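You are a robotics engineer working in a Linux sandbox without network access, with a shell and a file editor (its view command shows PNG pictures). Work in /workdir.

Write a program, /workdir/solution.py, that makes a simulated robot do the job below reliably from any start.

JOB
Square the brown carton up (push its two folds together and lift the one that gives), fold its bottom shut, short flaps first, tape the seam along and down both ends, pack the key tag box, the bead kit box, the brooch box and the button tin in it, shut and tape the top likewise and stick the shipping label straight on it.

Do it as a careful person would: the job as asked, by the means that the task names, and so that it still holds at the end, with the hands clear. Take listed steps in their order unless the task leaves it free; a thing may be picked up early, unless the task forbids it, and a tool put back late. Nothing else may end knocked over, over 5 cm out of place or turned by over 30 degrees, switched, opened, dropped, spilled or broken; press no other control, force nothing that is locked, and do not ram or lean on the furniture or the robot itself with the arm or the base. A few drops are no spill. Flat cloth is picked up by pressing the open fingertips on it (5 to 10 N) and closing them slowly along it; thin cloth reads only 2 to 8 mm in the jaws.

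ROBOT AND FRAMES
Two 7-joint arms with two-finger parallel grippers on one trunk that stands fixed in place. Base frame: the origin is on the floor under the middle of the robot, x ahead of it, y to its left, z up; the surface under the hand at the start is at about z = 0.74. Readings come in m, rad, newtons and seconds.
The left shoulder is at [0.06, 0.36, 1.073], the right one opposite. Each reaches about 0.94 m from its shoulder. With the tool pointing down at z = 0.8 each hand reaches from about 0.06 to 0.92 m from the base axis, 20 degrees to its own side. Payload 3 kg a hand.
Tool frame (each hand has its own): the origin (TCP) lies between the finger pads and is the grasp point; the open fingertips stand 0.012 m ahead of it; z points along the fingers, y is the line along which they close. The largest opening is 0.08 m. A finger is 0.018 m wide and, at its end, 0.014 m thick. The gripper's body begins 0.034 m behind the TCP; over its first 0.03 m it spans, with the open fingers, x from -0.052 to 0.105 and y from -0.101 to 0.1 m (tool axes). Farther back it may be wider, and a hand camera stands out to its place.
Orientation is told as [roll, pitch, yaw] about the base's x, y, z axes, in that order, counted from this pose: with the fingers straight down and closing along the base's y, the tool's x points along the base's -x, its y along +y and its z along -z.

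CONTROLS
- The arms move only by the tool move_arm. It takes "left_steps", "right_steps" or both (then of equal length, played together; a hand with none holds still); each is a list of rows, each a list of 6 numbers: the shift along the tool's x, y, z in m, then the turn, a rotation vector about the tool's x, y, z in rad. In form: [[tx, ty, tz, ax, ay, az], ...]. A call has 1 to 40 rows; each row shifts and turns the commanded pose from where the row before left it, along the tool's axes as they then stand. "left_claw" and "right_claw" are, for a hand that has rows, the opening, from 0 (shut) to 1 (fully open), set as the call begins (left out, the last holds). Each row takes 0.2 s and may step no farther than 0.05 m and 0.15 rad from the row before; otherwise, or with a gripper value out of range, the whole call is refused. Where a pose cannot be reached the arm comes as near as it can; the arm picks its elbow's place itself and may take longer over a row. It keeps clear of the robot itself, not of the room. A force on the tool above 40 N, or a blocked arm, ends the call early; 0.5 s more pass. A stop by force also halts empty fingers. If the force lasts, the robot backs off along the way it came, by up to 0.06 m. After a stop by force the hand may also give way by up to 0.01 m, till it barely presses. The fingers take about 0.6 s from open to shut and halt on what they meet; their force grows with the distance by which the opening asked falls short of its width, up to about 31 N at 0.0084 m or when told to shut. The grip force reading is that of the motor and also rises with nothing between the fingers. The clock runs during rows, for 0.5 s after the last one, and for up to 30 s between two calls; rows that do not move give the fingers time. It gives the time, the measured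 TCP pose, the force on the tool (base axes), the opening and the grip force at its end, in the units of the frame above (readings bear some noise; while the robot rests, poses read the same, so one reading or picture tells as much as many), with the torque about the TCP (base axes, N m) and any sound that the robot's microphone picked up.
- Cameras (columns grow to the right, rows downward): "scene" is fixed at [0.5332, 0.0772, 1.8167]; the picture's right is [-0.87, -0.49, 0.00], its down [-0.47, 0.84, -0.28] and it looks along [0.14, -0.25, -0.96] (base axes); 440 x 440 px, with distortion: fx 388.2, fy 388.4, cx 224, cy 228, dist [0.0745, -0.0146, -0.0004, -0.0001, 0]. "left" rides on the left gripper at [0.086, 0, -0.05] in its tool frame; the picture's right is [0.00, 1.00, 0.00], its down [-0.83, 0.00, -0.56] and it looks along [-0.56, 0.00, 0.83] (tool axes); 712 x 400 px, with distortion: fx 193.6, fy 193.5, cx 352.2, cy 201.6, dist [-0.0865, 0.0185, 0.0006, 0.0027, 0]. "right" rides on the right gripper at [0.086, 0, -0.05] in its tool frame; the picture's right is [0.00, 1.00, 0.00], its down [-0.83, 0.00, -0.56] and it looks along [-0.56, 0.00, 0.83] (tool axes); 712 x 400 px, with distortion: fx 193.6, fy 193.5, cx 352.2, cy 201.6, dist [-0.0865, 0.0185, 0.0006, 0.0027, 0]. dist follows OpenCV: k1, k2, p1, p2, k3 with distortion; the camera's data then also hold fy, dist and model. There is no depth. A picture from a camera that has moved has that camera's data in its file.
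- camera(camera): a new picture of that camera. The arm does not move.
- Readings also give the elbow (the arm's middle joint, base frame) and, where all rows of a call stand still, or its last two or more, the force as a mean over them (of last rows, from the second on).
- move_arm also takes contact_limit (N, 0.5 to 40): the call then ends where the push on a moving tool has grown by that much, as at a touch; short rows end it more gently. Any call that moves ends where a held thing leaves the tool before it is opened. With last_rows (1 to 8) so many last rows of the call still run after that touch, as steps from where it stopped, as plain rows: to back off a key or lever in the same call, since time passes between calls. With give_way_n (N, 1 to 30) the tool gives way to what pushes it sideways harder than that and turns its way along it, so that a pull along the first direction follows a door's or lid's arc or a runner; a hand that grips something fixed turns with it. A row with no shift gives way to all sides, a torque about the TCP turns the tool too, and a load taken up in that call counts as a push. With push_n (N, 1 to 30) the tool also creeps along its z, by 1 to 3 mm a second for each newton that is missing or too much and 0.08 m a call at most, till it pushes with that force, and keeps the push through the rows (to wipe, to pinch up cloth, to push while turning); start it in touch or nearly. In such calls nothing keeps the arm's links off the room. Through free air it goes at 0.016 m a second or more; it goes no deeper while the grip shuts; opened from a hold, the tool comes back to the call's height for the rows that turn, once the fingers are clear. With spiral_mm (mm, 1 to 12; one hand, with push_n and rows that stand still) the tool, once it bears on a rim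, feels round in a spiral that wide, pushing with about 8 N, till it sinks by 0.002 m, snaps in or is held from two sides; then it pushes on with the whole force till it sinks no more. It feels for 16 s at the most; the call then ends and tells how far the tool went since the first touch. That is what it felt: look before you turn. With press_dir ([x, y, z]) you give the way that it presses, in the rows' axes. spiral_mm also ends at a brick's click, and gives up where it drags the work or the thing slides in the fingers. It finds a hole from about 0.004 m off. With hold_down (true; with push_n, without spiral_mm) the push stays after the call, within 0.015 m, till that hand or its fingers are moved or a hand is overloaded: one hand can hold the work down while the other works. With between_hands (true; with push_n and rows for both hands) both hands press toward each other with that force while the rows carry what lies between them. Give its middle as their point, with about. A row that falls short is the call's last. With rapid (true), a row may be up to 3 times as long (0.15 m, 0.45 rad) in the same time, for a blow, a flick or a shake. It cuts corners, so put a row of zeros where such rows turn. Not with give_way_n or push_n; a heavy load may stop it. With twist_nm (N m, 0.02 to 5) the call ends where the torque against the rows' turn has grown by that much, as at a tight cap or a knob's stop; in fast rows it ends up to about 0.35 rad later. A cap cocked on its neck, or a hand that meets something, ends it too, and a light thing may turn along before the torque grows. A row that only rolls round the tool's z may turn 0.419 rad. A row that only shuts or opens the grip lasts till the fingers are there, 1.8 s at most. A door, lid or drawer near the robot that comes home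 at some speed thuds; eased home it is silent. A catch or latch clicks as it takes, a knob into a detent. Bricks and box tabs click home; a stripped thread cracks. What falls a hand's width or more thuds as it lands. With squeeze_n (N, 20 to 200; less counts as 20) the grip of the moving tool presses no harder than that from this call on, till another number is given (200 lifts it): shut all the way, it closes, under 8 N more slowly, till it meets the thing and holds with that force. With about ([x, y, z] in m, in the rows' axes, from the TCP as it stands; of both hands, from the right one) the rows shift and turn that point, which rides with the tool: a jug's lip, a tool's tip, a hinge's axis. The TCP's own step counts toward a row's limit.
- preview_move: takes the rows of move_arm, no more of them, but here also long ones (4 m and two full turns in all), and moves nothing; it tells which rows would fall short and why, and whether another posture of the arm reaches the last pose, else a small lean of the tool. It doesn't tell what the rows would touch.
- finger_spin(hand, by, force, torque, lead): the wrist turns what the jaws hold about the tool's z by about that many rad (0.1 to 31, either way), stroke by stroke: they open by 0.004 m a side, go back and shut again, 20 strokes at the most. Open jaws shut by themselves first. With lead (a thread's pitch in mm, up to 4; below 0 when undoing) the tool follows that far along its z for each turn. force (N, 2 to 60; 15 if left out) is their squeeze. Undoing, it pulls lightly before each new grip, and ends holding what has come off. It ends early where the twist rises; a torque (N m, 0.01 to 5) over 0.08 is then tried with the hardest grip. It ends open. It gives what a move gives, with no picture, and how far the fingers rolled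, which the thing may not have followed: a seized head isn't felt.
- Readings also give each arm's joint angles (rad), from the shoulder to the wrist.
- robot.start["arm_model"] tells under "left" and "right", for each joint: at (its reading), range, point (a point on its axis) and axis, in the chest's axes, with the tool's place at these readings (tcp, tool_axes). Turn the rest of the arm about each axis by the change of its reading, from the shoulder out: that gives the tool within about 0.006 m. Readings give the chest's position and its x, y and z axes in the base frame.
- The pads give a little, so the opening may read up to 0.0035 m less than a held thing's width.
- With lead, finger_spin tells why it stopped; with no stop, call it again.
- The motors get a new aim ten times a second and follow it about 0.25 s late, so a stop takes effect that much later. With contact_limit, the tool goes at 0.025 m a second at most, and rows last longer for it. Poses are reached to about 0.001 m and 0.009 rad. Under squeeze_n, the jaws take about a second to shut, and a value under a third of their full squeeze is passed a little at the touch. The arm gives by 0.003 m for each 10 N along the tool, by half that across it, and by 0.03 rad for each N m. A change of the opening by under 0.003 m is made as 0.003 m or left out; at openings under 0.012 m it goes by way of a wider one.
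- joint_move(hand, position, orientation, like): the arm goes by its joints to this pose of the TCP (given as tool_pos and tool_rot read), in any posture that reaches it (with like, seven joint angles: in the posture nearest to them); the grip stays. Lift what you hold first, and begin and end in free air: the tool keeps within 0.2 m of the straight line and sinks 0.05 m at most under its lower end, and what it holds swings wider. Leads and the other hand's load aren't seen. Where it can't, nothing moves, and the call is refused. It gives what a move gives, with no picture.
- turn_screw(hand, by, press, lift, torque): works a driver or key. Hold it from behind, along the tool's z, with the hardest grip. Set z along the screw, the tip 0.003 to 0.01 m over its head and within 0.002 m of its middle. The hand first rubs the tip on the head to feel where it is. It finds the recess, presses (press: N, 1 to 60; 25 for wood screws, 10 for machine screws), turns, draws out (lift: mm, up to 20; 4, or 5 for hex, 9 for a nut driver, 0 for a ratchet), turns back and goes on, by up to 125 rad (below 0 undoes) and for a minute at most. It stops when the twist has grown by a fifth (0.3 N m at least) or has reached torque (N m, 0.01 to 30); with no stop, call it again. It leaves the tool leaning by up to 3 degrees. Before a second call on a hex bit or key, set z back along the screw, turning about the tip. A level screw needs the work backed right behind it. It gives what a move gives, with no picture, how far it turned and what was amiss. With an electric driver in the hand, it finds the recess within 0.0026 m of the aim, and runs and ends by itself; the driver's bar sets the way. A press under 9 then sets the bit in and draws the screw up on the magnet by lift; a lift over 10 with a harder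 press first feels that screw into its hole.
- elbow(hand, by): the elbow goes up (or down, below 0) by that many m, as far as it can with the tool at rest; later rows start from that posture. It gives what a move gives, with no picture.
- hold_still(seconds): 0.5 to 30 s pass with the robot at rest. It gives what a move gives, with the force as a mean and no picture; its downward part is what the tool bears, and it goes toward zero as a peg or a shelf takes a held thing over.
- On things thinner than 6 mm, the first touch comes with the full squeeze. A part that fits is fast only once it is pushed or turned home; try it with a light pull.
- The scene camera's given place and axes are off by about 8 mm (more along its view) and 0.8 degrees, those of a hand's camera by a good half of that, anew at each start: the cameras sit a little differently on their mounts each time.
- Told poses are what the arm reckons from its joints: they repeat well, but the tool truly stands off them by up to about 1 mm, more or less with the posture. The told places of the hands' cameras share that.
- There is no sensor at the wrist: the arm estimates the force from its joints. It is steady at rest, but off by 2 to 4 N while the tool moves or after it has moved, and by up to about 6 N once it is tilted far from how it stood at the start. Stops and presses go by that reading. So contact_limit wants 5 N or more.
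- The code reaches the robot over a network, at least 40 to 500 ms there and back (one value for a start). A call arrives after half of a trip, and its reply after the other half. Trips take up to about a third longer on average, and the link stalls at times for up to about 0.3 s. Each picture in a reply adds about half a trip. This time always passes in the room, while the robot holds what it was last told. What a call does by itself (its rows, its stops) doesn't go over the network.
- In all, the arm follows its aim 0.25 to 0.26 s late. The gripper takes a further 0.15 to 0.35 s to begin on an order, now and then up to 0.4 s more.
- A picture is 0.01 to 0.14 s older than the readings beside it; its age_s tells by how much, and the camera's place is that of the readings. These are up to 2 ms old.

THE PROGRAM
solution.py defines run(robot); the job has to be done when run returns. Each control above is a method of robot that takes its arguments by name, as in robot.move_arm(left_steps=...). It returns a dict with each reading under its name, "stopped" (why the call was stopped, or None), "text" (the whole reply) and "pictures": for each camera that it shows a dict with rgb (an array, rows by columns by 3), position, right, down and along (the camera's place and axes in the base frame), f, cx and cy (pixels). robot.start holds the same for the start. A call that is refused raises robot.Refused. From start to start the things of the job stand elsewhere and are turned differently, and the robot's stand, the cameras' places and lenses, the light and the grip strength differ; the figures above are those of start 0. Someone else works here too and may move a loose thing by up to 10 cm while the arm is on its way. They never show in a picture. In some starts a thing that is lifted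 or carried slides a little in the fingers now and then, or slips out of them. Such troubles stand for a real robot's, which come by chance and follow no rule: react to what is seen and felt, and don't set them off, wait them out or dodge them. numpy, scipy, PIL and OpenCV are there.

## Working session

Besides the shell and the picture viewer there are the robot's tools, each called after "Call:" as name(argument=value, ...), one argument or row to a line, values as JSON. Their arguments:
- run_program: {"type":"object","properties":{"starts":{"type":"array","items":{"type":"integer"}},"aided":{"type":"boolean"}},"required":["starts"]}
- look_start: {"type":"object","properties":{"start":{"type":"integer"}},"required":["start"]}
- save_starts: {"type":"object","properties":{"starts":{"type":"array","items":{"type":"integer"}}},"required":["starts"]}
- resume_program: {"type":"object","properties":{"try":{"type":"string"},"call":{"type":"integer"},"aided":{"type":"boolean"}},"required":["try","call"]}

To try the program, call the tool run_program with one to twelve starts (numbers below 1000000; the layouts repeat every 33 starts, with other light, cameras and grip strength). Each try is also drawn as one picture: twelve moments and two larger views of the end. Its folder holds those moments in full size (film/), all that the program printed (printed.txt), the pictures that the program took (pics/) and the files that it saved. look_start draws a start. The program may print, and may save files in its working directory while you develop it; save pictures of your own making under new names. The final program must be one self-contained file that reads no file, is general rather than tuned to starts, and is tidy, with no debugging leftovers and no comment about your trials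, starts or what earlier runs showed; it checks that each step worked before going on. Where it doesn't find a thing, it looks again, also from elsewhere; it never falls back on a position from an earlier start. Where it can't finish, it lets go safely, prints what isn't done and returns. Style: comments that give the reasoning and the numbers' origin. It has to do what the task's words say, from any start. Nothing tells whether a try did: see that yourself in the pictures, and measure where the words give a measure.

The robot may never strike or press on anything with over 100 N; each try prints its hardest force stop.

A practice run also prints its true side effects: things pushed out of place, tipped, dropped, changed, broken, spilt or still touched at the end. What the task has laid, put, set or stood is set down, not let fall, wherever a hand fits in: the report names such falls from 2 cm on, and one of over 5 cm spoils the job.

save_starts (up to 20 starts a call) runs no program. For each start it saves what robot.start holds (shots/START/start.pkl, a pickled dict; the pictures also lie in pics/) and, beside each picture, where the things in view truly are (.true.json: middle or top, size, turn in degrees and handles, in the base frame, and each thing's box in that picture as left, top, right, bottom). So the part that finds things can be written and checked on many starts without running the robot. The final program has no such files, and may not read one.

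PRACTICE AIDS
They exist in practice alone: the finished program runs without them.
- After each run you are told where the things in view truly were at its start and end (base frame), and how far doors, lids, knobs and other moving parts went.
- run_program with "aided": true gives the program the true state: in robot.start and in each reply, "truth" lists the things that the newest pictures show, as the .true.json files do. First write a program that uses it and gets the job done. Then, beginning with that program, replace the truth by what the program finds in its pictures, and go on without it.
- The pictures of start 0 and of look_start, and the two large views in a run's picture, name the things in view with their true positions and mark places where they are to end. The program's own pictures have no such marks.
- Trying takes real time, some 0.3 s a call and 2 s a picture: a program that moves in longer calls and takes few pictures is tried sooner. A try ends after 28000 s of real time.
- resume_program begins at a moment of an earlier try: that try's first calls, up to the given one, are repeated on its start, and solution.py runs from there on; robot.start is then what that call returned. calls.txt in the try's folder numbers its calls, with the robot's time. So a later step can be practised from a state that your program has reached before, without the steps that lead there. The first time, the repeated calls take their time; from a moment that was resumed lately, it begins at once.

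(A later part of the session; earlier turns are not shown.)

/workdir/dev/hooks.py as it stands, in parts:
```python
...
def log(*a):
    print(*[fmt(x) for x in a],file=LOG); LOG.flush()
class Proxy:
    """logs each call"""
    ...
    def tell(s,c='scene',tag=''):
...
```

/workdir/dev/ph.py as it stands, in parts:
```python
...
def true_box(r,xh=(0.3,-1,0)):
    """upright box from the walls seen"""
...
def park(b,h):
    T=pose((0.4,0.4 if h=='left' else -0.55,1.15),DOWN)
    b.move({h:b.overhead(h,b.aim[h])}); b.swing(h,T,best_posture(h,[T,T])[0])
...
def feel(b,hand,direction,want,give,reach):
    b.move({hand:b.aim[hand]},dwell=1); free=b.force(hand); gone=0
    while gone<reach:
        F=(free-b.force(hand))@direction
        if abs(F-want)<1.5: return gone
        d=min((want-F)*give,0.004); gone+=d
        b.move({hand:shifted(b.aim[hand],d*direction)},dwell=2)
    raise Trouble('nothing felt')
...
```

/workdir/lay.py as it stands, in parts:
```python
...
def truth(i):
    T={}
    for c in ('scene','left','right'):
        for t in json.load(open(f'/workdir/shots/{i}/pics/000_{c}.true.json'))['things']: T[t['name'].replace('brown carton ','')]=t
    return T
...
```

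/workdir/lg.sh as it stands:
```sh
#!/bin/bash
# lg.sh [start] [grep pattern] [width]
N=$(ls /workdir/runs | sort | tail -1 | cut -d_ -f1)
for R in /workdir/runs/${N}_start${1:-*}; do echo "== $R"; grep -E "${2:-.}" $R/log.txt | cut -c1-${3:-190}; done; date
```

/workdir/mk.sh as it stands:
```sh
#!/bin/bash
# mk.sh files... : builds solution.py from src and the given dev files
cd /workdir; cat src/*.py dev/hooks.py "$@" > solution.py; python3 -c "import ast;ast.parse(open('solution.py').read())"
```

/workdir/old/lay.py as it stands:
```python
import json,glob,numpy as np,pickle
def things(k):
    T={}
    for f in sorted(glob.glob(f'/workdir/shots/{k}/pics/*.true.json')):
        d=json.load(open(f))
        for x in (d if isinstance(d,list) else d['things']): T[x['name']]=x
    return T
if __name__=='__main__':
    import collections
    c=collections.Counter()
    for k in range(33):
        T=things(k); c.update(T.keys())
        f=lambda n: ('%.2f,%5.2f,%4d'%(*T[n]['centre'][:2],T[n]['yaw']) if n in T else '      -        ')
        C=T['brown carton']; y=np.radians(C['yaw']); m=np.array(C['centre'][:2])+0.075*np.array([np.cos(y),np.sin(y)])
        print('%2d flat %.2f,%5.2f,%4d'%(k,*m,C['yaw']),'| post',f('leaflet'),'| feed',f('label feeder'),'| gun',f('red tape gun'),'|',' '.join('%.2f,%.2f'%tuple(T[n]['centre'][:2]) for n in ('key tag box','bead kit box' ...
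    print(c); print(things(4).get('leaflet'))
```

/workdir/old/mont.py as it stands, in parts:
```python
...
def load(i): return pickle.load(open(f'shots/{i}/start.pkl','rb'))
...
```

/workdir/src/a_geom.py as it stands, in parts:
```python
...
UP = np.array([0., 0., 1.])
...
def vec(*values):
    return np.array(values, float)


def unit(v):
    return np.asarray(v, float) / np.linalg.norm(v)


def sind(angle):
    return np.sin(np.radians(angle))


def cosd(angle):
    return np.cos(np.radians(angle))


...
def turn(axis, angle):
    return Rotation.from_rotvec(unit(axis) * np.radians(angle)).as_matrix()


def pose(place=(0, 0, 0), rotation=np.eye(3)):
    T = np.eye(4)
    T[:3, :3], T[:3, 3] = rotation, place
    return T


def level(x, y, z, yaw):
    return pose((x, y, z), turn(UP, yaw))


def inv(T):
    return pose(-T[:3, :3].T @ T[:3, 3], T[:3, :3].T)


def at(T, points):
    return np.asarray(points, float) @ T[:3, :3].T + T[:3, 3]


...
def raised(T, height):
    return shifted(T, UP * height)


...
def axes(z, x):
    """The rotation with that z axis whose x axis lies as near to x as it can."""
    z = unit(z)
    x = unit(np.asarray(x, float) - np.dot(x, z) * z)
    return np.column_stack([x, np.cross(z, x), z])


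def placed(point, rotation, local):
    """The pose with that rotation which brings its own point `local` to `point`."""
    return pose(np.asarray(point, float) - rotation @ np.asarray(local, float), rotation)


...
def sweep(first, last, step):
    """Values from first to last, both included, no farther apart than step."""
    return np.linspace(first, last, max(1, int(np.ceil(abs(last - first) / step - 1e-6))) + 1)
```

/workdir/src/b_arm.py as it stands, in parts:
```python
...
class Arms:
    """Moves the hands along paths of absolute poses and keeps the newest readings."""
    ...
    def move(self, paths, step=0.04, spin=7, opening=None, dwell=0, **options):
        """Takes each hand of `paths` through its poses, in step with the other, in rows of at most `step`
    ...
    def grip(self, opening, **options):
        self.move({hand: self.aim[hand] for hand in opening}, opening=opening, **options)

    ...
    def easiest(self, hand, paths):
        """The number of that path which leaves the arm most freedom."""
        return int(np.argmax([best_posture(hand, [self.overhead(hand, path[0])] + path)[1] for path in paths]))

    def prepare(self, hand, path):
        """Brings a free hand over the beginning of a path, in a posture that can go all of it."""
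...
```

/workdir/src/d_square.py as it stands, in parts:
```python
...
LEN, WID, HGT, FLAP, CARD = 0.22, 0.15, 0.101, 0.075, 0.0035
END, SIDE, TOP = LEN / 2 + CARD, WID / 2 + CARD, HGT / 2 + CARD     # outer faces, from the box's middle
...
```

```bash
cd /workdir; ./lg.sh 15 . 200 | tail -50
```

```text
== /workdir/runs/085_start15
#249 t477  L [0.4 0.4 1.15] F[0.2 1.7 0.2] w0.0349 
#250 t480 joint_move L [0.546 -0.059 1.1] F[-1.1 0.7 -0.4] w0.0349 q[0.91 0.28 -0.22 1.64 0.06 1.24 -0.85] 
#251 t482  L [0.643 -0.142 0.946] F[-1 -0.9 -0.1] w0.0499 
#252 t483  L [0.643 -0.142 0.927] F[-0.3 -0.5 1.2] w0.0499 
#253 t487  R [0.655 -0.367 1.099] F[-1.9 0.9 1.9] w0.0349 
#254 t488  R [0.655 -0.366 1.099] F[-0.6 0.7 2.4] w0.0349 
#255 t489  R [0.655 -0.367 0.951] F[0.9 0.3 3.9] w0.0499 
#256 t490  R [0.655 -0.366 0.928] F[0.3 1.6 5.4] w0.0499 
#257 t492  R [0.656 -0.381 0.926] F[1 2.8 4.2] w0.0501 
  TRUTH#258 held (1, 0) -48 btf=-1 bw=92 ftf=0 lbf=90 ltf=-11 lw=88 rbf=90 rtf=0 rw=88 carton [0.572, -0.258, 0.792] yaw 93.0 tilt 90
#259 t493  R [0.657 -0.396 0.923] F[2.2 3.2 6.7] w0.0499 
  TRUTH#260 held (1, 0) -48 btf=-1 bw=92 ftf=0 lbf=90 ltf=-21 lw=88 rbf=90 rtf=-1 rw=88 carton [0.572, -0.259, 0.792] yaw 93.0 tilt 90
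#261 t494  R [0.658 -0.411 0.915] F[2.1 0.5 9.5] w0.0499 
  TRUTH#262 held (1, 0) -48 btf=-1 bw=92 ftf=0 lbf=90 ltf=-34 lw=88 rbf=90 rtf=-1 rw=88 carton [0.572, -0.259, 0.792] yaw 93.0 tilt 90
#263 t496  R [0.658 -0.424 0.904] F[2.8 -0.9 7.1] w0.0499 
  TRUTH#264 held (1, 0) -48 btf=-1 bw=92 ftf=0 lbf=90 ltf=-47 lw=88 rbf=90 rtf=-1 rw=88 carton [0.571, -0.259, 0.792] yaw 93.0 tilt 90
#265 t497  R [0.657 -0.423 0.96] F[-0.3 0.3 2] w0.0499 
  TRUTH#266 rest bbf=90 btf=-1 bw=92 ftf=0 ltf=-20 lw=88 rbf=90 rtf=-1 rw=88 carton [0.571, -0.259, 0.792] yaw 93.0 tilt 90
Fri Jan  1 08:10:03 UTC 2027
```

```bash
cd /workdir; cat >> dev/ph.py <<'EOF'
def edge_pose(box,outward,angle,rotation,aside=0.,press=0.003):
    o=vec(*outward,0); along=UP*cosd(angle)-o*sind(angle)
    p=o*(END-CARD/2,SIDE-CARD/2,0)+(FLAP+0.0005)*along+UP*(HGT/2-press)+vec(aside,0,0)
    return box@placed(p,rotation,(0,0,0.012))
def splay(r,b,B,long=-62,short=-36):
    RL=axes((sind(15),0,-cosd(15)),(-1,0,0)); RS=axes((0,0,-1),(1,0,0)); RY=axes((0,0,-1),(0,1,0))
    L=[edge_pose(B,(-1,0),a,RL) for a in sweep(0,short,6)]
    S=[edge_pose(B,(1,0),a,RS) for a in sweep(0,short,6)]
    N=[[edge_pose(B,(0,s),a,RY,0.06) for a in sweep(0,long,6)] for s in (1,-1)]
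    b.prepare('left',[raised(L[0],0.03)]+L)
    b.prepare('right',N[0]+N[1]+S)
    b.move({'left':raised(L[0],0.02)},opening={'left':0.05}); b.move({'left':L[0]},step=0.005)
    for P in N:
        b.move({'right':raised(P[0],0.025)},opening={'right':0.0})
        b.move({'right':P[0]},step=0.008)
        b.move({'right':P[1:]},step=0.012); r.tell()
        b.move({'right':raised(P[-1],0.07)},step=0.02); r.tell(tag='rest')
    b.move({'right':raised(S[0],0.025)},opening={'right':0.05})
    b.move({'right':S[0]},step=0.008)
    b.move({'left':L[1:],'right':S[1:]},step=0.012); r.tell()
    b.move({'left':raised(L[-1],0.07),'right':raised(S[-1],0.07)},step=0.02); r.tell(tag='rest')
def slot_pose(box,x,y,z,lean,tilt):
    """TCP at x,y and z above the table; the wrist leans to -y, and by tilt to -x"""
    R=axes((0,sind(lean),-cosd(lean)),(0,1,0))
    return box@pose((x,y,z-box[2,3]),turn((0,1,0),-tilt)@R)
EOF
cat > dev/x7.py <<'EOF'
def run(robot):
    r=Proxy(robot,248); b=Arms(r)
    B=level(0.649,-0.254,0.792,-87)
    splay(r,b,B); park(b,'left'); B=true_box(r)
    T=slot_pose(B,0,0.025,0.95,28,0); b.prepare('right',[T,slot_pose(B,0.025,0.025,0.785,28,20),slot_pose(B,-0.025,0.025,0.785,28,-20)])
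    b.move({'right':T},opening={'right':0.05}); r.tell('right')
    for z in (0.86,0.83,0.81,0.79,0.775):
        b.move({'right':slot_pose(B,0,0.025,z,28,0)},step=0.01,contact_limit=8); r.tell(tag='z %.3f'%z)
    r.tell('right')
EOF
./mk.sh dev/ph.py dev/x7.py
```

```text
(no output)
```

Call:
resume_program(
  try="082_start15",
  call=248,
  aided=true,
)

```text
start 15: the program ran to its end; ended at 533 s after 41 calls; force stops 0; side effects: order carton front top is still touched; picture: runs/086_start15/film.png
truly, at the start (base frame, m): brown carton middle [0.623, -0.202, 0.742], turned -93.0 degrees; key tag box middle [0.573, 0.063, 0.754], turned 80.0 degrees; brown carton inside top [0.578, -0.2, 0.818], turned -93.0 degrees; bead kit box middle [0.567, 0.178, 0.757], turned 12.0 degrees; brooch box middle [0.735, 0.208, 0.756], turned -22.0 degrees; button tin middle [0.725, 0.06, 0.754], turned 59.0 degrees; shipping label middle [0.835, 0.037, 0.815], turned -117.0 degrees; brown carton left wall middle [0.624, -0.167, 0.748], turned to 2.0 degrees (shut 90.0, open 0.0); brown carton left bottom flap middle [0.539, -0.163, 0.748], turned to 0.0 degrees (shut 90.0, open 0.0); brown carton front bottom flap middle [0.534, -0.198, 0.742], turned to 0.0 degrees (shut 90.0, open 0.0); brown carton back wall middle [0.616, -0.351, 0.751], turned to 178.0 degrees (shut 90.0, open 0.0); brown carton left top flap middle [0.709, -0.17, 0.748], turned to 0.0 degrees (shut 90.0, open 0.0); brown carton front top flap middle [0.711, -0.205, 0.742], turned to 0.0 degrees (shut 90.0, open 0.0); brown carton back bottom flap middle [0.527, -0.347, 0.751], turned to 0.0 degrees (shut 90.0, open 0.0); brown carton back top flap middle [0.705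, -0.355, 0.751], turned to 0.0 degrees (shut 90.0, open 0.0); brown carton right wall middle [0.614, -0.387, 0.744], turned to 2.0 degrees (shut 90.0, open 0.0)
truly, at the end (base frame, m): brown carton middle [0.582, -0.276, 0.792], turned 93.0 degrees; key tag box middle [0.573, 0.063, 0.754], turned 80.0 degrees; brown carton inside top [0.659, -0.272, 0.748], turned 93.0 degrees; bead kit box middle [0.567, 0.178, 0.757], turned 12.0 degrees; brooch box middle [0.735, 0.208, 0.756], turned -22.0 degrees; button tin middle [0.725, 0.06, 0.754], turned 59.0 degrees; shipping label middle [0.835, 0.037, 0.815], turned -117.0 degrees; brown carton back wall middle [0.736, -0.263, 0.792], turned to 91.9 degrees (shut 90.0, open 0.0); brown carton back bottom flap middle [0.697, -0.265, 0.742], turned to 90.2 degrees (shut 90.0, open 0.0); brown carton front bottom flap middle [0.62, -0.274, 0.742], turned to 90.2 degrees (shut 90.0, open 0.0); brown carton back top flap middle [0.755, -0.262, 0.876], turned to -30.0 degrees (shut 90.0, open 0.0); brown carton right bottom flap middle [0.656, -0.196, 0.746], turned to 89.9 degrees (shut 90.0, open 0.0); brown carton left bottom flap middle [0.661, -0.343, 0.746], turned to 89.9 degrees (shut 90.0, open 0.0); brown carton right wall middle [0.653, -0.158, 0.792], turned to 88.1 degrees (shut 90.0, open 0.0); brown carton left wall middle [0.665, -0.381, 0.792], turned to 88.1 degrees (shut 90.0, open 0.0); brown carton right top flap middle [0.653, -0.157, 0.877], turned to -0.9 degrees (shut 90.0, open 0.0)
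truly, parts that move: brown carton left wall turns from 90 (shut) to 0 (open) degrees: 2 at the start, 2 to 88.1 on the way, 88.1 at the end; brown carton left bottom flap turns from 90 (shut) to 0 (open) degrees: 0 at the start, 0 to 89.9 on the way, 89.9 at the end; brown carton front bottom flap turns from 90 (shut) to 0 (open) degrees: 0 at the start, 0 to 90.2 on the way, 90.2 at the end; brown carton back wall turns from 90 (shut) to 0 (open) degrees: 178 at the start, 91.9 to 178 on the way, 91.9 at the end; brown carton left top flap turns from 90 (shut) to 0 (open) degrees: 0 at the start, -0.8 to 0 on the way, -0.7 at the end; brown carton front top flap turns from 90 (shut) to 0 (open) degrees: 0 at the start, -17.8 to 0.9 on the way, -17.8 at the end; brown carton back bottom flap turns from 90 (shut) to 0 (open) degrees: 0 at the start, 0 to 90.2 on the way, 90.2 at the end; brown carton back top flap turns from 90 (shut) to 0 (open) degrees: 0 at the start, -63.7 to 0 on the way, -30 at the end
```

```bash
cd /workdir; ./lg.sh 15 . 200 | sed -E 's/[a-z]bf=[0-9]+ //g; s/[a-z]w=[0-9]+ //g' | tail -60
```

```text
== /workdir/runs/086_start15
#249 t477  L [0.4 0.4 1.15] F[0.1 1.6 0.1] w0.0349 
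#250 t480 joint_move L [0.572 -0.085 1.1] F[-1.2 0.2 -1.8] w0.0349 q[0.26 0.32 0.48 1.67 0.06 1.01 -0.85] 
#251 t481  R [0.4 -0.55 1.15] F[0.9 0.5 0.4] w0.0349 
#252 t485 joint_move R [0.699 -0.312 1.1] F[-0.5 1.1 -0.4] w0.0349 q[-0.96 0.76 1.42 1.59 -0.75 1.45 -2.68] 
#253 t487  L [0.643 -0.139 0.946] F[-1.1 -0.2 -0.9] w0.0499 
#254 t488  L [0.643 -0.139 0.928] F[-1.4 0.8 1.4] w0.0499 
#255 t490  R [0.728 -0.309 0.952] F[1.5 1.9 3] w0.0000 
#256 t491  R [0.729 -0.31 0.931] F[1.1 0.6 9.4] w0.0000 
#257 t494  R [0.796 -0.306 0.89] F[1.7 0 6.3] w0.0000 
  TRUTH#258  btf=-64 ftf=0 ltf=-0 rtf=-0 carton [0.572, -0.258, 0.793] yaw 93.0 tilt 90
#259 t496  R [0.795 -0.306 0.957] F[0.5 1.6 0.3] w0.0000 
  TRUTH#260 rest btf=-30 ftf=0 ltf=-0 rtf=-2 carton [0.579, -0.267, 0.792] yaw 96.0 tilt 90
#261 t498  R [0.575 -0.318 0.952] F[0.5 0.2 0.2] w0.0000 
#262 t499  R [0.576 -0.318 0.931] F[-0.4 0 11.2] w0.0000 
#263 t502  R [0.508 -0.321 0.887] F[0.5 1.2 1.4] w0.0000 
  TRUTH#264  btf=-30 ftf=-18 ltf=-0 rtf=0 carton [0.578, -0.262, 0.792] yaw 95.0 tilt 90
#265 t503  R [0.509 -0.321 0.957] F[0.4 1.1 2.4] w0.0000 
  TRUTH#266 rest btf=-30 ftf=-18 ltf=-0 rtf=0 carton [0.578, -0.262, 0.792] yaw 95.0 tilt 90
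#267 t507  R [0.655 -0.366 0.952] F[0.6 0.9 1.3] w0.0501 
#268 t508  R [0.655 -0.365 0.927] F[0.4 1 2.6] w0.0501 
#269 t510  L [0.641 -0.095 0.912] F[-0.8 0.6 -0.8] w0.0499 R [0.659 -0.412 0.921] F[2.3 -1.9 19.6] w0.0499 
  TRUTH#270  btf=-30 ftf=-18 ltf=-1 rtf=-1 carton [0.579, -0.278, 0.816] yaw 95.0 tilt 90
#271 t512  L [0.641 -0.095 0.982] F[-0.7 0.9 -2.4] w0.0499 R [0.657 -0.41 0.982] F[1 1.4 2] w0.0501 
  TRUTH#272 rest btf=-30 ftf=-18 ltf=-1 rtf=-1 carton [0.582, -0.276, 0.792] yaw 93.0 tilt 90
#273 t513  L [0.591 -0.059 1.1] F[1.1 1.7 -3.9] w0.0499 
#274 t516 joint_move L [0.4 0.4 1.15] F[0.8 1.8 -1.1] w0.0499 q[0.89 -0.99 -0.71 2.46 -0.58 1.55 0.47] 
  BOX [0.659 -0.2695 0.792] -85.8 ['back wall', 'brown carton', 'left wall']
#276 t520  R [0.684 -0.267 1.1] F[0.2 -0.5 3.9] w0.0501 
#277 t522  R [0.684 -0.267 0.95] F[-1 0.8 3] w0.0501 
  TRUTH#278  btf=-30 ftf=-18 ltf=-1 rtf=-1 carton [0.582, -0.276, 0.792] yaw 93.0 tilt 90
#279 t526  R [0.684 -0.268 0.861] F[0.3 1.1 3.2] w0.0501 
  TRUTH#280 z 0.860 btf=-30 ftf=-18 ltf=-1 rtf=-1 carton [0.582, -0.276, 0.792] yaw 93.0 tilt 90
#281 t528  R [0.684 -0.267 0.83] F[0.9 -1.1 2.9] w0.0501 
  TRUTH#282 z 0.830 btf=-30 ftf=-18 carton [0.582, -0.276, 0.792] yaw 93.0 tilt 90
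#283 t530  R [0.684 -0.268 0.811] F[-0.1 -0.4 4] w0.0501 
  TRUTH#284 z 0.810 btf=-30 ftf=-18 carton [0.582, -0.276, 0.792] yaw 93.0 tilt 90
#285 t531  R [0.686 -0.267 0.805] F[1.1 -0.3 3.2] w0.0501 >> the right forearm leant on something, up to 41 N | hardest press of base, trunk or arm so far: 41 N | stopped in row 2 (right hand): the ar
  TRUTH#286 z 0.790 btf=-30 rtf=-1 carton [0.582, -0.276, 0.792] yaw 93.0 tilt 90
#287 t532  R [0.69 -0.266 0.806] F[0 -1.3 4.7] w0.0501 >> the right forearm leant on something, up to 43 N | hardest press of base, trunk or arm so far: 43 N | stopped in row 2 (right hand): the arm w
  TRUTH#288 z 0.775 btf=-30 rtf=-1 carton [0.582, -0.276, 0.792] yaw 93.0 tilt 90
  TRUTH#289  btf=-30 rtf=-1 carton [0.582, -0.276, 0.792] yaw 93.0 tilt 90
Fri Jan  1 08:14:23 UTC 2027
```

```bash
cd /workdir; ls runs/086_start15/film runs/086_start15/pics | head -60; python3 -c "
from PIL import Image
import glob
for f in sorted(glob.glob('runs/086_start15/film/*'))[:3]: print(f,Image.open(f).size)
print(Image.open('runs/086_start15/film.png').size)"
```

```text
runs/086_start15/film:
00_473s.png
01_494s.png
02_496s.png
03_503s.png
04_510s.png
05_512s.png
06_516s.png
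07_526s.png
08_528s.png
09_531s.png
10_533s.png
11_533s.png

runs/086_start15/pics:
301_scene.json
301_scene.png
303_scene.json
303_scene.png
307_scene.json
307_scene.png
309_scene.json
309_scene.png
313_scene.json
313_scene.png
315_scene.json
315_scene.png
318_scene.json
318_scene.png
321_right.json
321_right.png
323_scene.json
323_scene.png
325_scene.json
325_scene.png
327_scene.json
327_scene.png
329_scene.json
329_scene.png
331_scene.json
331_scene.png
332_right.json
332_right.png
runs/086_start15/film/00_473s.png (640, 400)
runs/086_start15/film/01_494s.png (640, 400)
runs/086_start15/film/02_496s.png (640, 400)
(1280, 1000)
```

View /workdir/runs/086_start15/film.png

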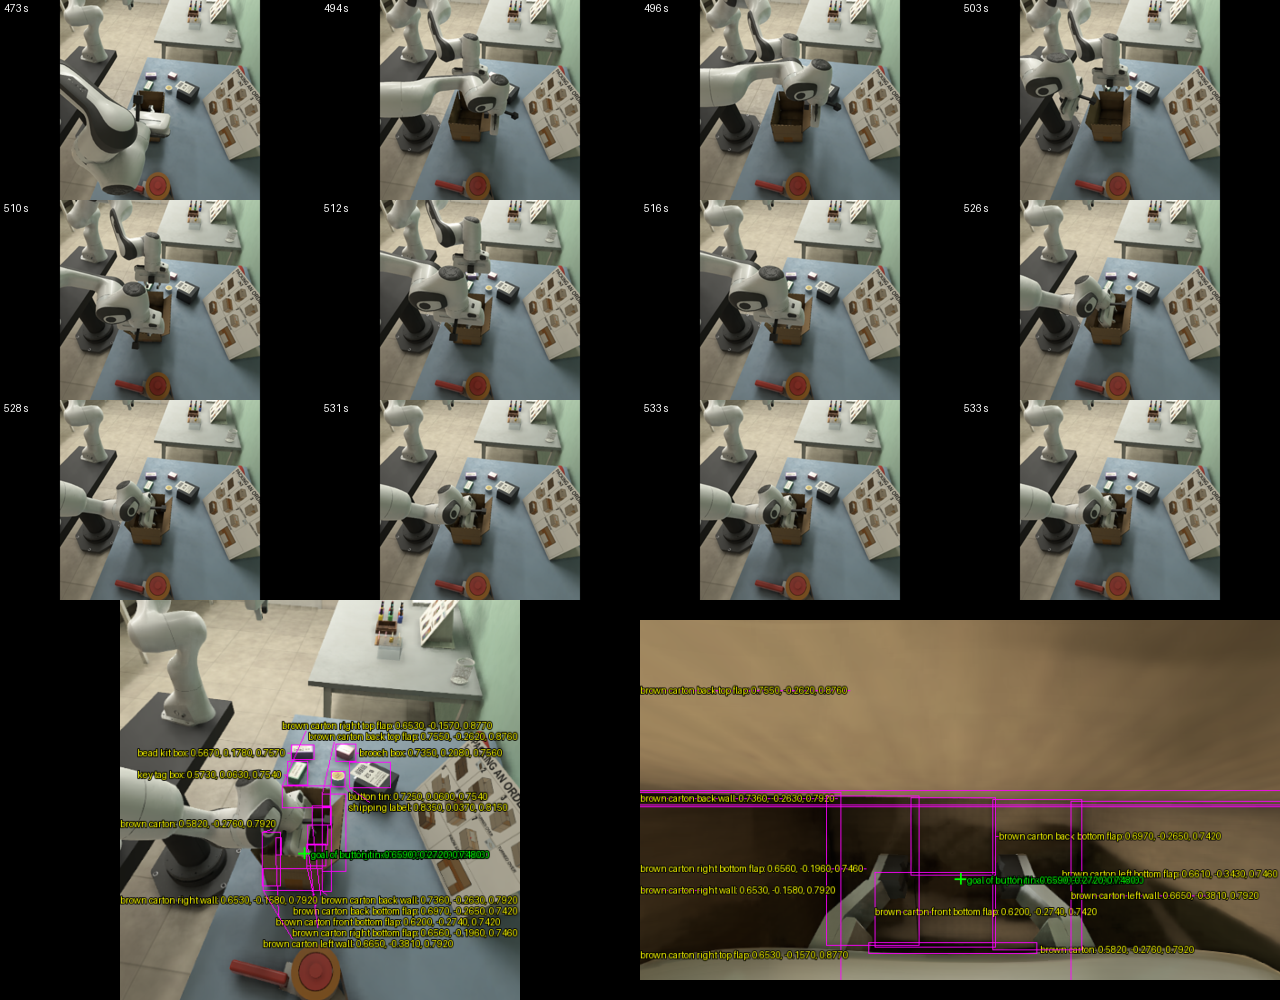

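```bash
cd /workdir; cat >> dev/ph.py <<'EOF'
def lid_pose(box,angle,radius,lean):
    """right fingertips at `angle` about the near long flap's crease"""
    p=vec(0.03,-(SIDE-CARD/2)+radius*sind(angle),HGT/2+radius*cosd(angle))
    return box@placed(p,axes((0,sind(lean),-cosd(lean)),(0,-1,0)),(0,0,0.012))
def steady(r,b,B):
    L=edge_pose(B,(-1,0),0,axes((sind(12),0,-cosd(12)),(-1,0,0)),press=-0.004)
    b.prepare('left',[raised(L,0.03),L])
    b.move({'left':raised(L,0.02)},opening={'left':0.07}); b.move({'left':L},step=0.01)
    log('steady',feel(b,'left',-UP,15,0.0004,0.02))
def open_lid(r,b,B):
    P=[lid_pose(B,20,0.1,0)]+[lid_pose(B,a,0.055,0) for a in sweep(20,-125,10)]
    b.prepare('right',P); steady(r,b,B)
    b.move({'right':P[0]},opening={'right':0.05})
    b.move({'right':P[1:]},step=0.012); r.tell()
    r.hold_still(seconds=5); r.tell()
    b.move({'right':[lid_pose(B,a,0.055,0) for a in sweep(-120,-40,10)]+[lid_pose(B,-20,0.11,0)]},step=0.015); r.tell(tag='rest')
    b.move({'left':raised(b.aim['left'],0.05)},step=0.015); r.tell()
def close_lid(r,b,B,to=30,hold=True):
    P=[lid_pose(B,-50,0.16,45),lid_pose(B,-100,0.105,45)]+[lid_pose(B,a,0.06,45) for a in sweep(-100,to,10)]
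    b.prepare('right',P)
    if hold: steady(r,b,B)
    b.move({'right':P[:2]},opening={'right':0.05},step=0.02)
    b.move({'right':P[2:]},step=0.012); r.tell()
    b.move({'right':[lid_pose(B,a,0.06,45) for a in sweep(to,-30,10)]+[lid_pose(B,-30,0.13,45)]},step=0.015); r.tell(tag='rest')
    if hold: b.move({'left':raised(b.aim['left'],0.05)},step=0.015); r.tell()
def slot_pose(box,y,z,lean):
    return box@pose((0,y,z-box[2,3]),axes((0,-sind(lean),-cosd(lean)),(0,-1,0)))
def pack(r,b,B,hand,x,y,top,yaws,off,yy,z,lean,gap,depth=0.012):
    R=slot_pose(B,yy,z,lean); E=slot_pose(B,min(yy,-0.02),z+0.004,lean); opts=[]
    for yaw in yaws:
        G=level(x,y,top+0.012-depth,yaw)@pose((off,0,0),axes((0,0,-1),(1,0,0)))
        opts.append([raised(G,0.05),G,raised(G,0.23),raised(E,1.0-z),raised(E,0.96-z),E,R])
    P=opts[b.easiest(hand,opts)]; b.prepare(hand,P)
    b.move({hand:P[0]},opening={hand:0.075}); b.move({hand:P[1]},step=0.015); b.grip({hand:0},squeeze_n=20)
    b.move({hand:P[2:5]}); r.tell(hand); b.move({hand:P[5:]},step=0.01,contact_limit=8); r.tell(hand)
    b.grip({hand:gap}); b.move({hand:P[5:3:-1]},step=0.015); r.tell(hand)
    log([ (n,r.truth[n]['centre'],r.truth[n]['tilt']) for n in r.fresh if n.endswith(('box','tin'))])
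EOF
cat > dev/x7.py <<'EOF'
def run(robot):
    r=Proxy(robot,248); b=Arms(r)
    B=level(0.649,-0.254,0.792,-87)
    open_lid(r,b,B); park(b,'left'); B=true_box(r)
    pack(r,b,B,'right',0.567,0.178,0.774,(12,192),0.029,-0.003,0.79,8,0.06)
    pack(r,b,B,'right',0.725,0.06,0.768,(0,45,90,135,180,225),0,-0.045,0.795,12,0.063)
    pack(r,b,B,'right',0.573,0.063,0.768,(80,-100),0.03,-0.004,0.812,8,0.058)
    B=true_box(r)
    close_lid(r,b,B,hold=False)
EOF
./mk.sh dev/ph.py dev/x7.py
```

```text
(no output)
```

Call:
resume_program(
  try="082_start15",
  call=248,
  aided=true,
)

```text
start 15: the program crashed; ended at 501 s after 14 calls; force stops 1, the hardest at 62 N; side effects: order carton right top is still touched; order carton front top is still touched; picture: runs/087_start15/film.png
truly, at the start (base frame, m): brown carton middle [0.623, -0.202, 0.742], turned -93.0 degrees; key tag box middle [0.573, 0.063, 0.754], turned 80.0 degrees; brown carton inside top [0.578, -0.2, 0.818], turned -93.0 degrees; bead kit box middle [0.567, 0.178, 0.757], turned 12.0 degrees; brooch box middle [0.735, 0.208, 0.756], turned -22.0 degrees; button tin middle [0.725, 0.06, 0.754], turned 59.0 degrees; shipping label middle [0.835, 0.037, 0.815], turned -117.0 degrees; brown carton left wall middle [0.624, -0.167, 0.748], turned to 2.0 degrees (shut 90.0, open 0.0); brown carton left bottom flap middle [0.539, -0.163, 0.748], turned to 0.0 degrees (shut 90.0, open 0.0); brown carton front bottom flap middle [0.534, -0.198, 0.742], turned to 0.0 degrees (shut 90.0, open 0.0); brown carton back wall middle [0.616, -0.351, 0.751], turned to 178.0 degrees (shut 90.0, open 0.0); brown carton left top flap middle [0.709, -0.17, 0.748], turned to 0.0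 degrees (shut 90.0, open 0.0); brown carton front top flap middle [0.711, -0.205, 0.742], turned to 0.0 degrees (shut 90.0, open 0.0); brown carton back bottom flap middle [0.527, -0.347, 0.751], turned to 0.0 degrees (shut 90.0, open 0.0); brown carton back top flap middle [0.705, -0.355, 0.751], turned to 0.0 degrees (shut 90.0, open 0.0); brown carton right wall middle [0.614, -0.387, 0.744], turned to 2.0 degrees (shut 90.0, open 0.0)
truly, at the end (base frame, m): brown carton middle [0.512, -0.237, 0.792], turned 61.0 degrees; key tag box middle [0.573, 0.063, 0.754], turned 80.0 degrees; brown carton inside top [0.58, -0.274, 0.748], turned 61.0 degrees; bead kit box middle [0.567, 0.178, 0.757], turned 12.0 degrees; brooch box middle [0.735, 0.208, 0.756], turned -22.0 degrees; button tin middle [0.725, 0.06, 0.754], turned 59.0 degrees; shipping label middle [0.835, 0.037, 0.815], turned -117.0 degrees; brown carton front top flap middle [0.512, -0.237, 0.881], turned to -1.1 degrees (shut 90.0, open 0.0); brown carton right top flap middle [0.634, -0.174, 0.877], turned to 0.7 degrees (shut 90.0, open 0.0); brown carton left top flap middle [0.528, -0.37, 0.877], turned to 0.2 degrees (shut 90.0, open 0.0); brown carton left wall middle [0.528, -0.37, 0.792], turned to 88.1 degrees (shut 90.0, open 0.0); brown carton back top flap middle [0.65, -0.306, 0.881], turned to -0.6 degrees (shut 90.0, open 0.0); brown carton right wall middle [0.634, -0.173, 0.792], turned to 88.1 degrees (shut 90.0, open 0.0); brown carton front bottom flap middle [0.546, -0.255, 0.742], turned to 90.2 degrees (shut 90.0, open 0.0); brown carton left bottom flap middle [0.545, -0.336, 0.746], turned to 89.9 degrees (shut 90.0, open 0.0); brown carton back wall middle [0.65, -0.306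, 0.792], turned to 91.9 degrees (shut 90.0, open 0.0)
truly, parts that move: brown carton left wall turns from 90 (shut) to 0 (open) degrees: 2 at the start, 2 to 88.1 on the way, 88.1 at the end; brown carton left bottom flap turns from 90 (shut) to 0 (open) degrees: 0 at the start, 0 to 89.9 on the way, 89.9 at the end; brown carton front bottom flap turns from 90 (shut) to 0 (open) degrees: 0 at the start, 0 to 90.2 on the way, 90.2 at the end; brown carton back wall turns from 90 (shut) to 0 (open) degrees: 178 at the start, 91.9 to 178 on the way, 91.9 at the end; brown carton left top flap turns from 90 (shut) to 0 (open) degrees: 0 at the start, 0 to 0.2 on the way, 0.2 at the end; brown carton front top flap turns from 90 (shut) to 0 (open) degrees: 0 at the start, -1.1 to 0.5 on the way, -1.1 at the end; brown carton back bottom flap turns from 90 (shut) to 0 (open) degrees: 0 at the start, 0 to 90.2 on the way, 90.2 at the end; brown carton back top flap turns from 90 (shut) to 0 (open) degrees: 0 at the start, -0.6 to 0 on the way, -0.6 at the end
Traceback (most recent call last):
  File "solution.py", line 695, in run
    open_lid(r,b,B); park(b,'left'); B=true_box(r)
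    ~~~~~~~~^^^^^^^
  File "solution.py", line 668, in open_lid
    b.move({'right':P[1:]},step=0.012); r.tell()
    ~~~~~~^^^^^^^^^^^^^^^^^^^^^^^^^^^^
  File "solution.py", line 277, in move
    raise Trouble(stopped)
<run_path>.Trouble: stopped in row 16 (right hand): the force on the tool passed its limit at 62 N (the readings are from after the stop); the commanded pose is now the measured one
```

```bash
cd /workdir; ./lg.sh 15 . 200 | sed -E 's/[a-z]bf=[0-9]+ //g; s/[a-z]w=[0-9]+ //g' | tail -80
```

```text
== /workdir/runs/087_start15
#249 t477  R [0.4 -0.55 1.15] F[-1.8 -0.1 0.9] w0.0349 
#250 t482 joint_move R [0.608 -0.286 1.1] F[2.4 1.1 0.6] w0.0349 q[-1.29 0.72 1.72 1.95 -0.73 1.38 0.59] 
#251 t483  L [0.4 0.4 1.15] F[0 0.2 0.7] w0.0349 
#252 t486 joint_move L [0.567 -0.08 1.1] F[-0.8 0.6 -1.7] w0.0349 q[0.38 0.3 0.34 1.66 0.06 1.06 -0.85] 
#253 t488  L [0.643 -0.141 0.954] F[-1.9 1.8 -0.4] w0.0701 
#254 t489  L [0.642 -0.14 0.934] F[1.9 1.9 -0.7] w0.0701 
#255 t490  L [0.642 -0.14 0.934] F[1.8 1.8 -0.8] w0.0701 
#256 t491  L [0.642 -0.14 0.929] F[2.3 0.7 -0.6] w0.0701 
#257 t492  L [0.643 -0.14 0.928] F[1.1 2 2.5] w0.0699 
#258 t493  L [0.643 -0.141 0.928] F[-0.1 2.2 8.9] w0.0699 
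#259 t494  L [0.643 -0.141 0.928] F[-0.5 2 11.9] w0.0699 
#260 t496  L [0.643 -0.141 0.928] F[-1 2.3 13.5] w0.0699 
steady 0.01504
#261 t497  R [0.607 -0.286 0.948] F[0.4 1.3 0.5] w0.0499 
#262 t501  R [0.526 -0.289 0.883] F[1.1 0.9 6.1] w0.0499 >> stopped in row 16 (right hand): the force on the tool passed its limit at 62 N (the readings are from after the stop); the commanded pose is
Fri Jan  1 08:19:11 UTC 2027
```

```bash
cd /workdir; cat lay.py; python3 lay.py >/dev/null; python3 -c "
from PIL import Image; print(Image.open('tmp/a.png').size)"; python3 -c "
import json;d=json.load(open('shots/3/pics/000_scene.true.json'));print(json.dumps(d)[:2500])"
```

```text
import json,pickle,sys,numpy as np,cv2
def truth(i):
    T={}
    for c in ('scene','left','right'):
        for t in json.load(open(f'/workdir/shots/{i}/pics/000_{c}.true.json'))['things']: T[t['name'].replace('brown carton ','')]=t
    return T
def carton(T):
    if 'brown carton' in T: t=T['brown carton']; return np.array(t['centre'][:2]),t['yaw']
    t=T['inside']; y=t['yaw']; a=np.radians(y); return np.array(t['top'][:2])+0.045*np.array([-np.sin(a),np.cos(a)]),y
def rect(c,yaw,x0,x1,y0,y1):
    a=np.radians(yaw); R=np.array([[np.cos(a),-np.sin(a)],[np.sin(a),np.cos(a)]])
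    return np.array([(x0,y0),(x1,y0),(x1,y1),(x0,y1)])@R.T+np.array(c[:2])
if __name__=='__main__':
    exec(open('/workdir/kt.py').read())
    ims=[]; res=0.0046
    for i in range(33):
        T=truth(i)
        v=loadview(f'shots/{i}/pics/000_scene.png')
        im=v.plan(pose((0,0,TABLE),Rz(-90)),(-0.42,0.78),(0.3,1.15),res)[::-1].copy(); H=im.shape[0]
        px=lambda P:np.c_[(-P[:,1]+0.42)/res,H-1-(P[:,0]-0.3)/res].round().astype(np.int32)
        c,y=carton(T); cv2.polylines(im,[px(rect(c,y,-0.111,0.261,-0.1255,0.1255))],1,(255,160,0),1)
        for n in ('key tag box','bead kit box','brooch box','button tin','label feeder'):
            if n in T:
                t=T[n]; s=t['size']; cv2.polylines(im,[px(rect(t['centre'],t['yaw'],-s[0]/2,s[0]/2,-s[1]/2,s[1]/2))],1,(255,255,255) if 'feed' in n else (0,255,0),1)
        if 'red tape gun' in T:
            t=T['red tape gun']; cv2.polylines(im,[px(rect(t['centre'],t['yaw'],-0.153,-0.02,-0.03,-0.004)),px(rect(t['centre'],t['yaw'],-0.02,0.153,-0.062,0.062))],1,(255,0,0),1)
        else: print('no gun',i)
        for x in (0.4,0.6,0.8,1.0): im[int(H-1-(x-0.3)/res),::4]=255
        for y in (-0.6,-0.4,-0.2,0,0.2): im[::4,int((-y+0.42)/res)]=255 if y else (255,255,0)
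        cv2.putText(im,str(i),(3,16),0,0.6,(255,0,0),2); ims.append(im)
    ims+=[ims[0]*0]*3
    save('a.png',np.vstack([np.hstack(ims[i:i+6]) for i in range(0,36,6)]))
(1566, 1110)
{"time_s": 0.0, "things": [{"name": "brown carton", "centre": [0.631, -0.115, 0.742], "size": [0.22, 0.101, 0.004], "yaw": -113.0, "tilt": 0, "foot_top_z": [0.74, 0.743]}, {"name": "key tag box", "centre": [0.579, 0.136, 0.754], "size": [0.09, 0.045, 0.028], "yaw": -80.0, "tilt": 0, "foot_top_z": [0.74, 0.768], "box": [132, 251, 170, 269]}, {"name": "brown carton inside", "top": [0.589, -0.098, 0.818], "size": [0.208, 0.138], "yaw": -113.0}, {"name": "bead kit box", "centre": [0.465, 0.003, 0.757], "size": [0.085, 0.048, 0.034], "yaw": -80.0, "tilt": 0, "foot_top_z": [0.74, 0.774], "box": [177, 305, 212, 326]}, {"name": "brooch box", "centre": [0.55, 0.26, 0.756], "size": [0.06, 0.05, 0.032], "yaw": -169.0, "tilt": 0, "foot_top_z": [0.74, 0.772], "box": [92, 251, 112, 276]}, {"name": "button tin", "centre": [0.681, 0.151, 0.754], "size": [0.051, 0.051, 0.028], "yaw": 155.0, "tilt": 0, "foot_top_z": [0.74, 0.768], "box": [143, 209, 164, 231]}, {"name": "shipping label", "centre": [0.782, 0.137, 0.815], "size": [0.076, 0.114, 0.0], "yaw": -100.0, "tilt": 0, "foot_top_z": [0.814, 0.816], "box": [140, 152, 186, 204]}, {"name": "brown carton back top flap", "centre": [0.655, -0.287, 0.751], "handles": [[0.682, -0.299, 0.751]], "moves": "turns", "axis": [0.39, 0.92, 0.0], "pivot": [0.619, -0.273, 0.751], "now": 0.0, "shut_open": [90.0, 0.0], "box": [277, 249, 328, 266]}, {"name": "brown carton back wall", "centre": [0.573, -0.253, 0.751], "moves": "turns", "axis": [-0.92, 0.39, 0.0], "pivot": [0.53, -0.355, 0.749], "now": 178.0, "shut_open": [90.0, 0.0], "box": [255, 249, 299, 295]}, {"name": "label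 feeder", "centre": [0.807, 0.132, 0.777], "size": [0.12, 0.118, 0.075], "yaw": -100.0, "tilt": 0, "foot_top_z": [0.74, 0.815], "box": [138, 139, 200, 201]}, {"name": "brown carton front top flap", "centre": [0.713, -0.149, 0.742], "handles": [[0.74, -0.161, 0.742]], "moves": "turns", "axis": [-0.39, -0.92, 0.0], "pivot": [0.677, -0.134, 0.742], "now": 0.0, "shut_open": [90.0, 0.0], "box": [243, 196, 289, 249]}, {"name": "brown carton back bottom flap", "centre": [0.491, -0.219, 0.751], "handles": [[0.45, -0.24, 0.751]], "moves": "turns", "axis": [-0.39, -0.92, 0.0], "pivot": [0.526, -0.234, 0.751], "now": 0.0, "shut_open": [90.0, 0.0], "box": [240, 284, 291, 343]}, {"name": "brown carton left top flap", "centre": [0.722, -0.115, 0.748], "handles": [[0.75, -0.127, 0.748]], "moves": "turns", "axis": [0.39, 0.92, -0.03], "pivot": [0.687, -0.101, 0.748], "now": 0.0, "shu
```

View /workdir/tmp/a.png

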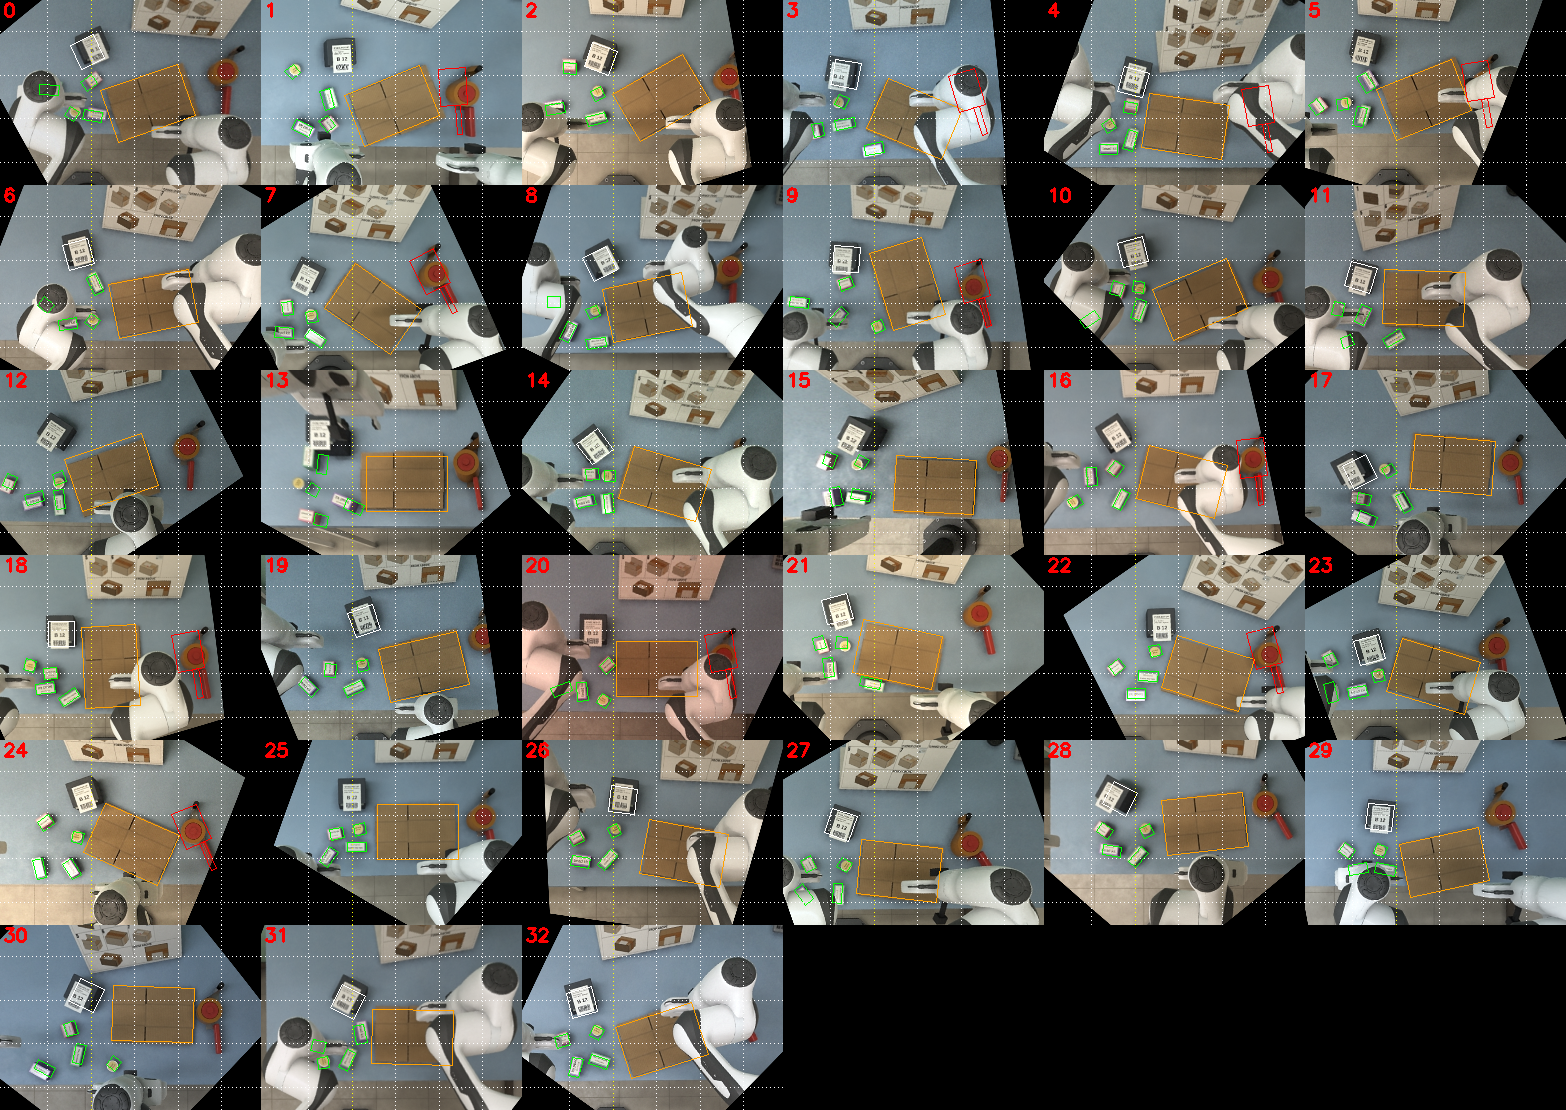

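```bash
cd /workdir; cat >> dev/ph.py <<'EOF'
def label_pose(frame,x,z,pitch,side):
    """closed fingertips at x,z of frame (x from the held end to the free end)"""
    return frame@placed((x,0,z),axes((cosd(pitch),0,-sind(pitch)),(0,side,0)),(0,0,0.012))
def look_at(b,hand,point,eye,right=None):
    """camera of hand at eye looking at point"""
    along=unit(vec(*point)-eye); CAM=pose((0.086,0,-0.05),axes((-0.56,0,0.83),(0,1,0)))
    opts=[]
    for s in (1,-1):
        T=pose(eye,axes(along,s*np.cross(along,UP)))@inv(CAM); opts.append([T,T])
    T=opts[b.easiest(hand,opts)][0]; b.prepare(hand,[T,T]); b.move({hand:T})
def lab(r,tag,cams=('left','right')):
    for c in cams: r.camera(camera=c)
    t=r.truth.get('shipping label'); log('  LABEL',tag,r.n,{k:t[k] for k in ('centre','yaw','tilt','foot_top_z','size')} if t else None)
EOF
cat > dev/x7.py <<'EOF'
def run(robot):
    r=Proxy(robot,205); b=Arms(r)
    B=level(0.6265,-0.2025,0.866,-51.3)
    L=level(0.835,0.037,0.815,-27)
    look_at(b,'right',at(L,(-0.05,0,0.0)),at(L,(-0.06,-0.17,0.14)))
    opts=[[label_pose(L,-0.09,0.04,42,s),label_pose(L,-0.04,0,42,s),label_pose(L,-0.04,0.15,42,s),label_pose(B,-0.04,TOP+0.1,42,s),label_pose(B,-0.04,TOP+0.01,80,s)] for s in (1,-1)]
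    i=b.easiest('left',opts); s=(1,-1)[i]; P=opts[i]; log('side',s); b.prepare('left',P)
    b.move({'left':P[0]},opening={'left':0.03}); lab(r,'before')
    b.move({'left':[label_pose(L,-0.06,0.005,42,s),P[1]]},step=0.006); lab(r,'at')
    b.grip({'left':0},squeeze_n=200); lab(r,'shut')
    b.move({'left':label_pose(L,-0.035,0.02,42,s)},step=0.005); lab(r,'up 20')
    b.move({'left':label_pose(L,-0.02,0.06,42,s)},step=0.005); lab(r,'up 60')
    b.move({'left':label_pose(L,-0.02,0.14,42,s)},step=0.008); lab(r,'up 140')
EOF
./mk.sh dev/ph.py dev/x7.py
```

```text
(no output)
```

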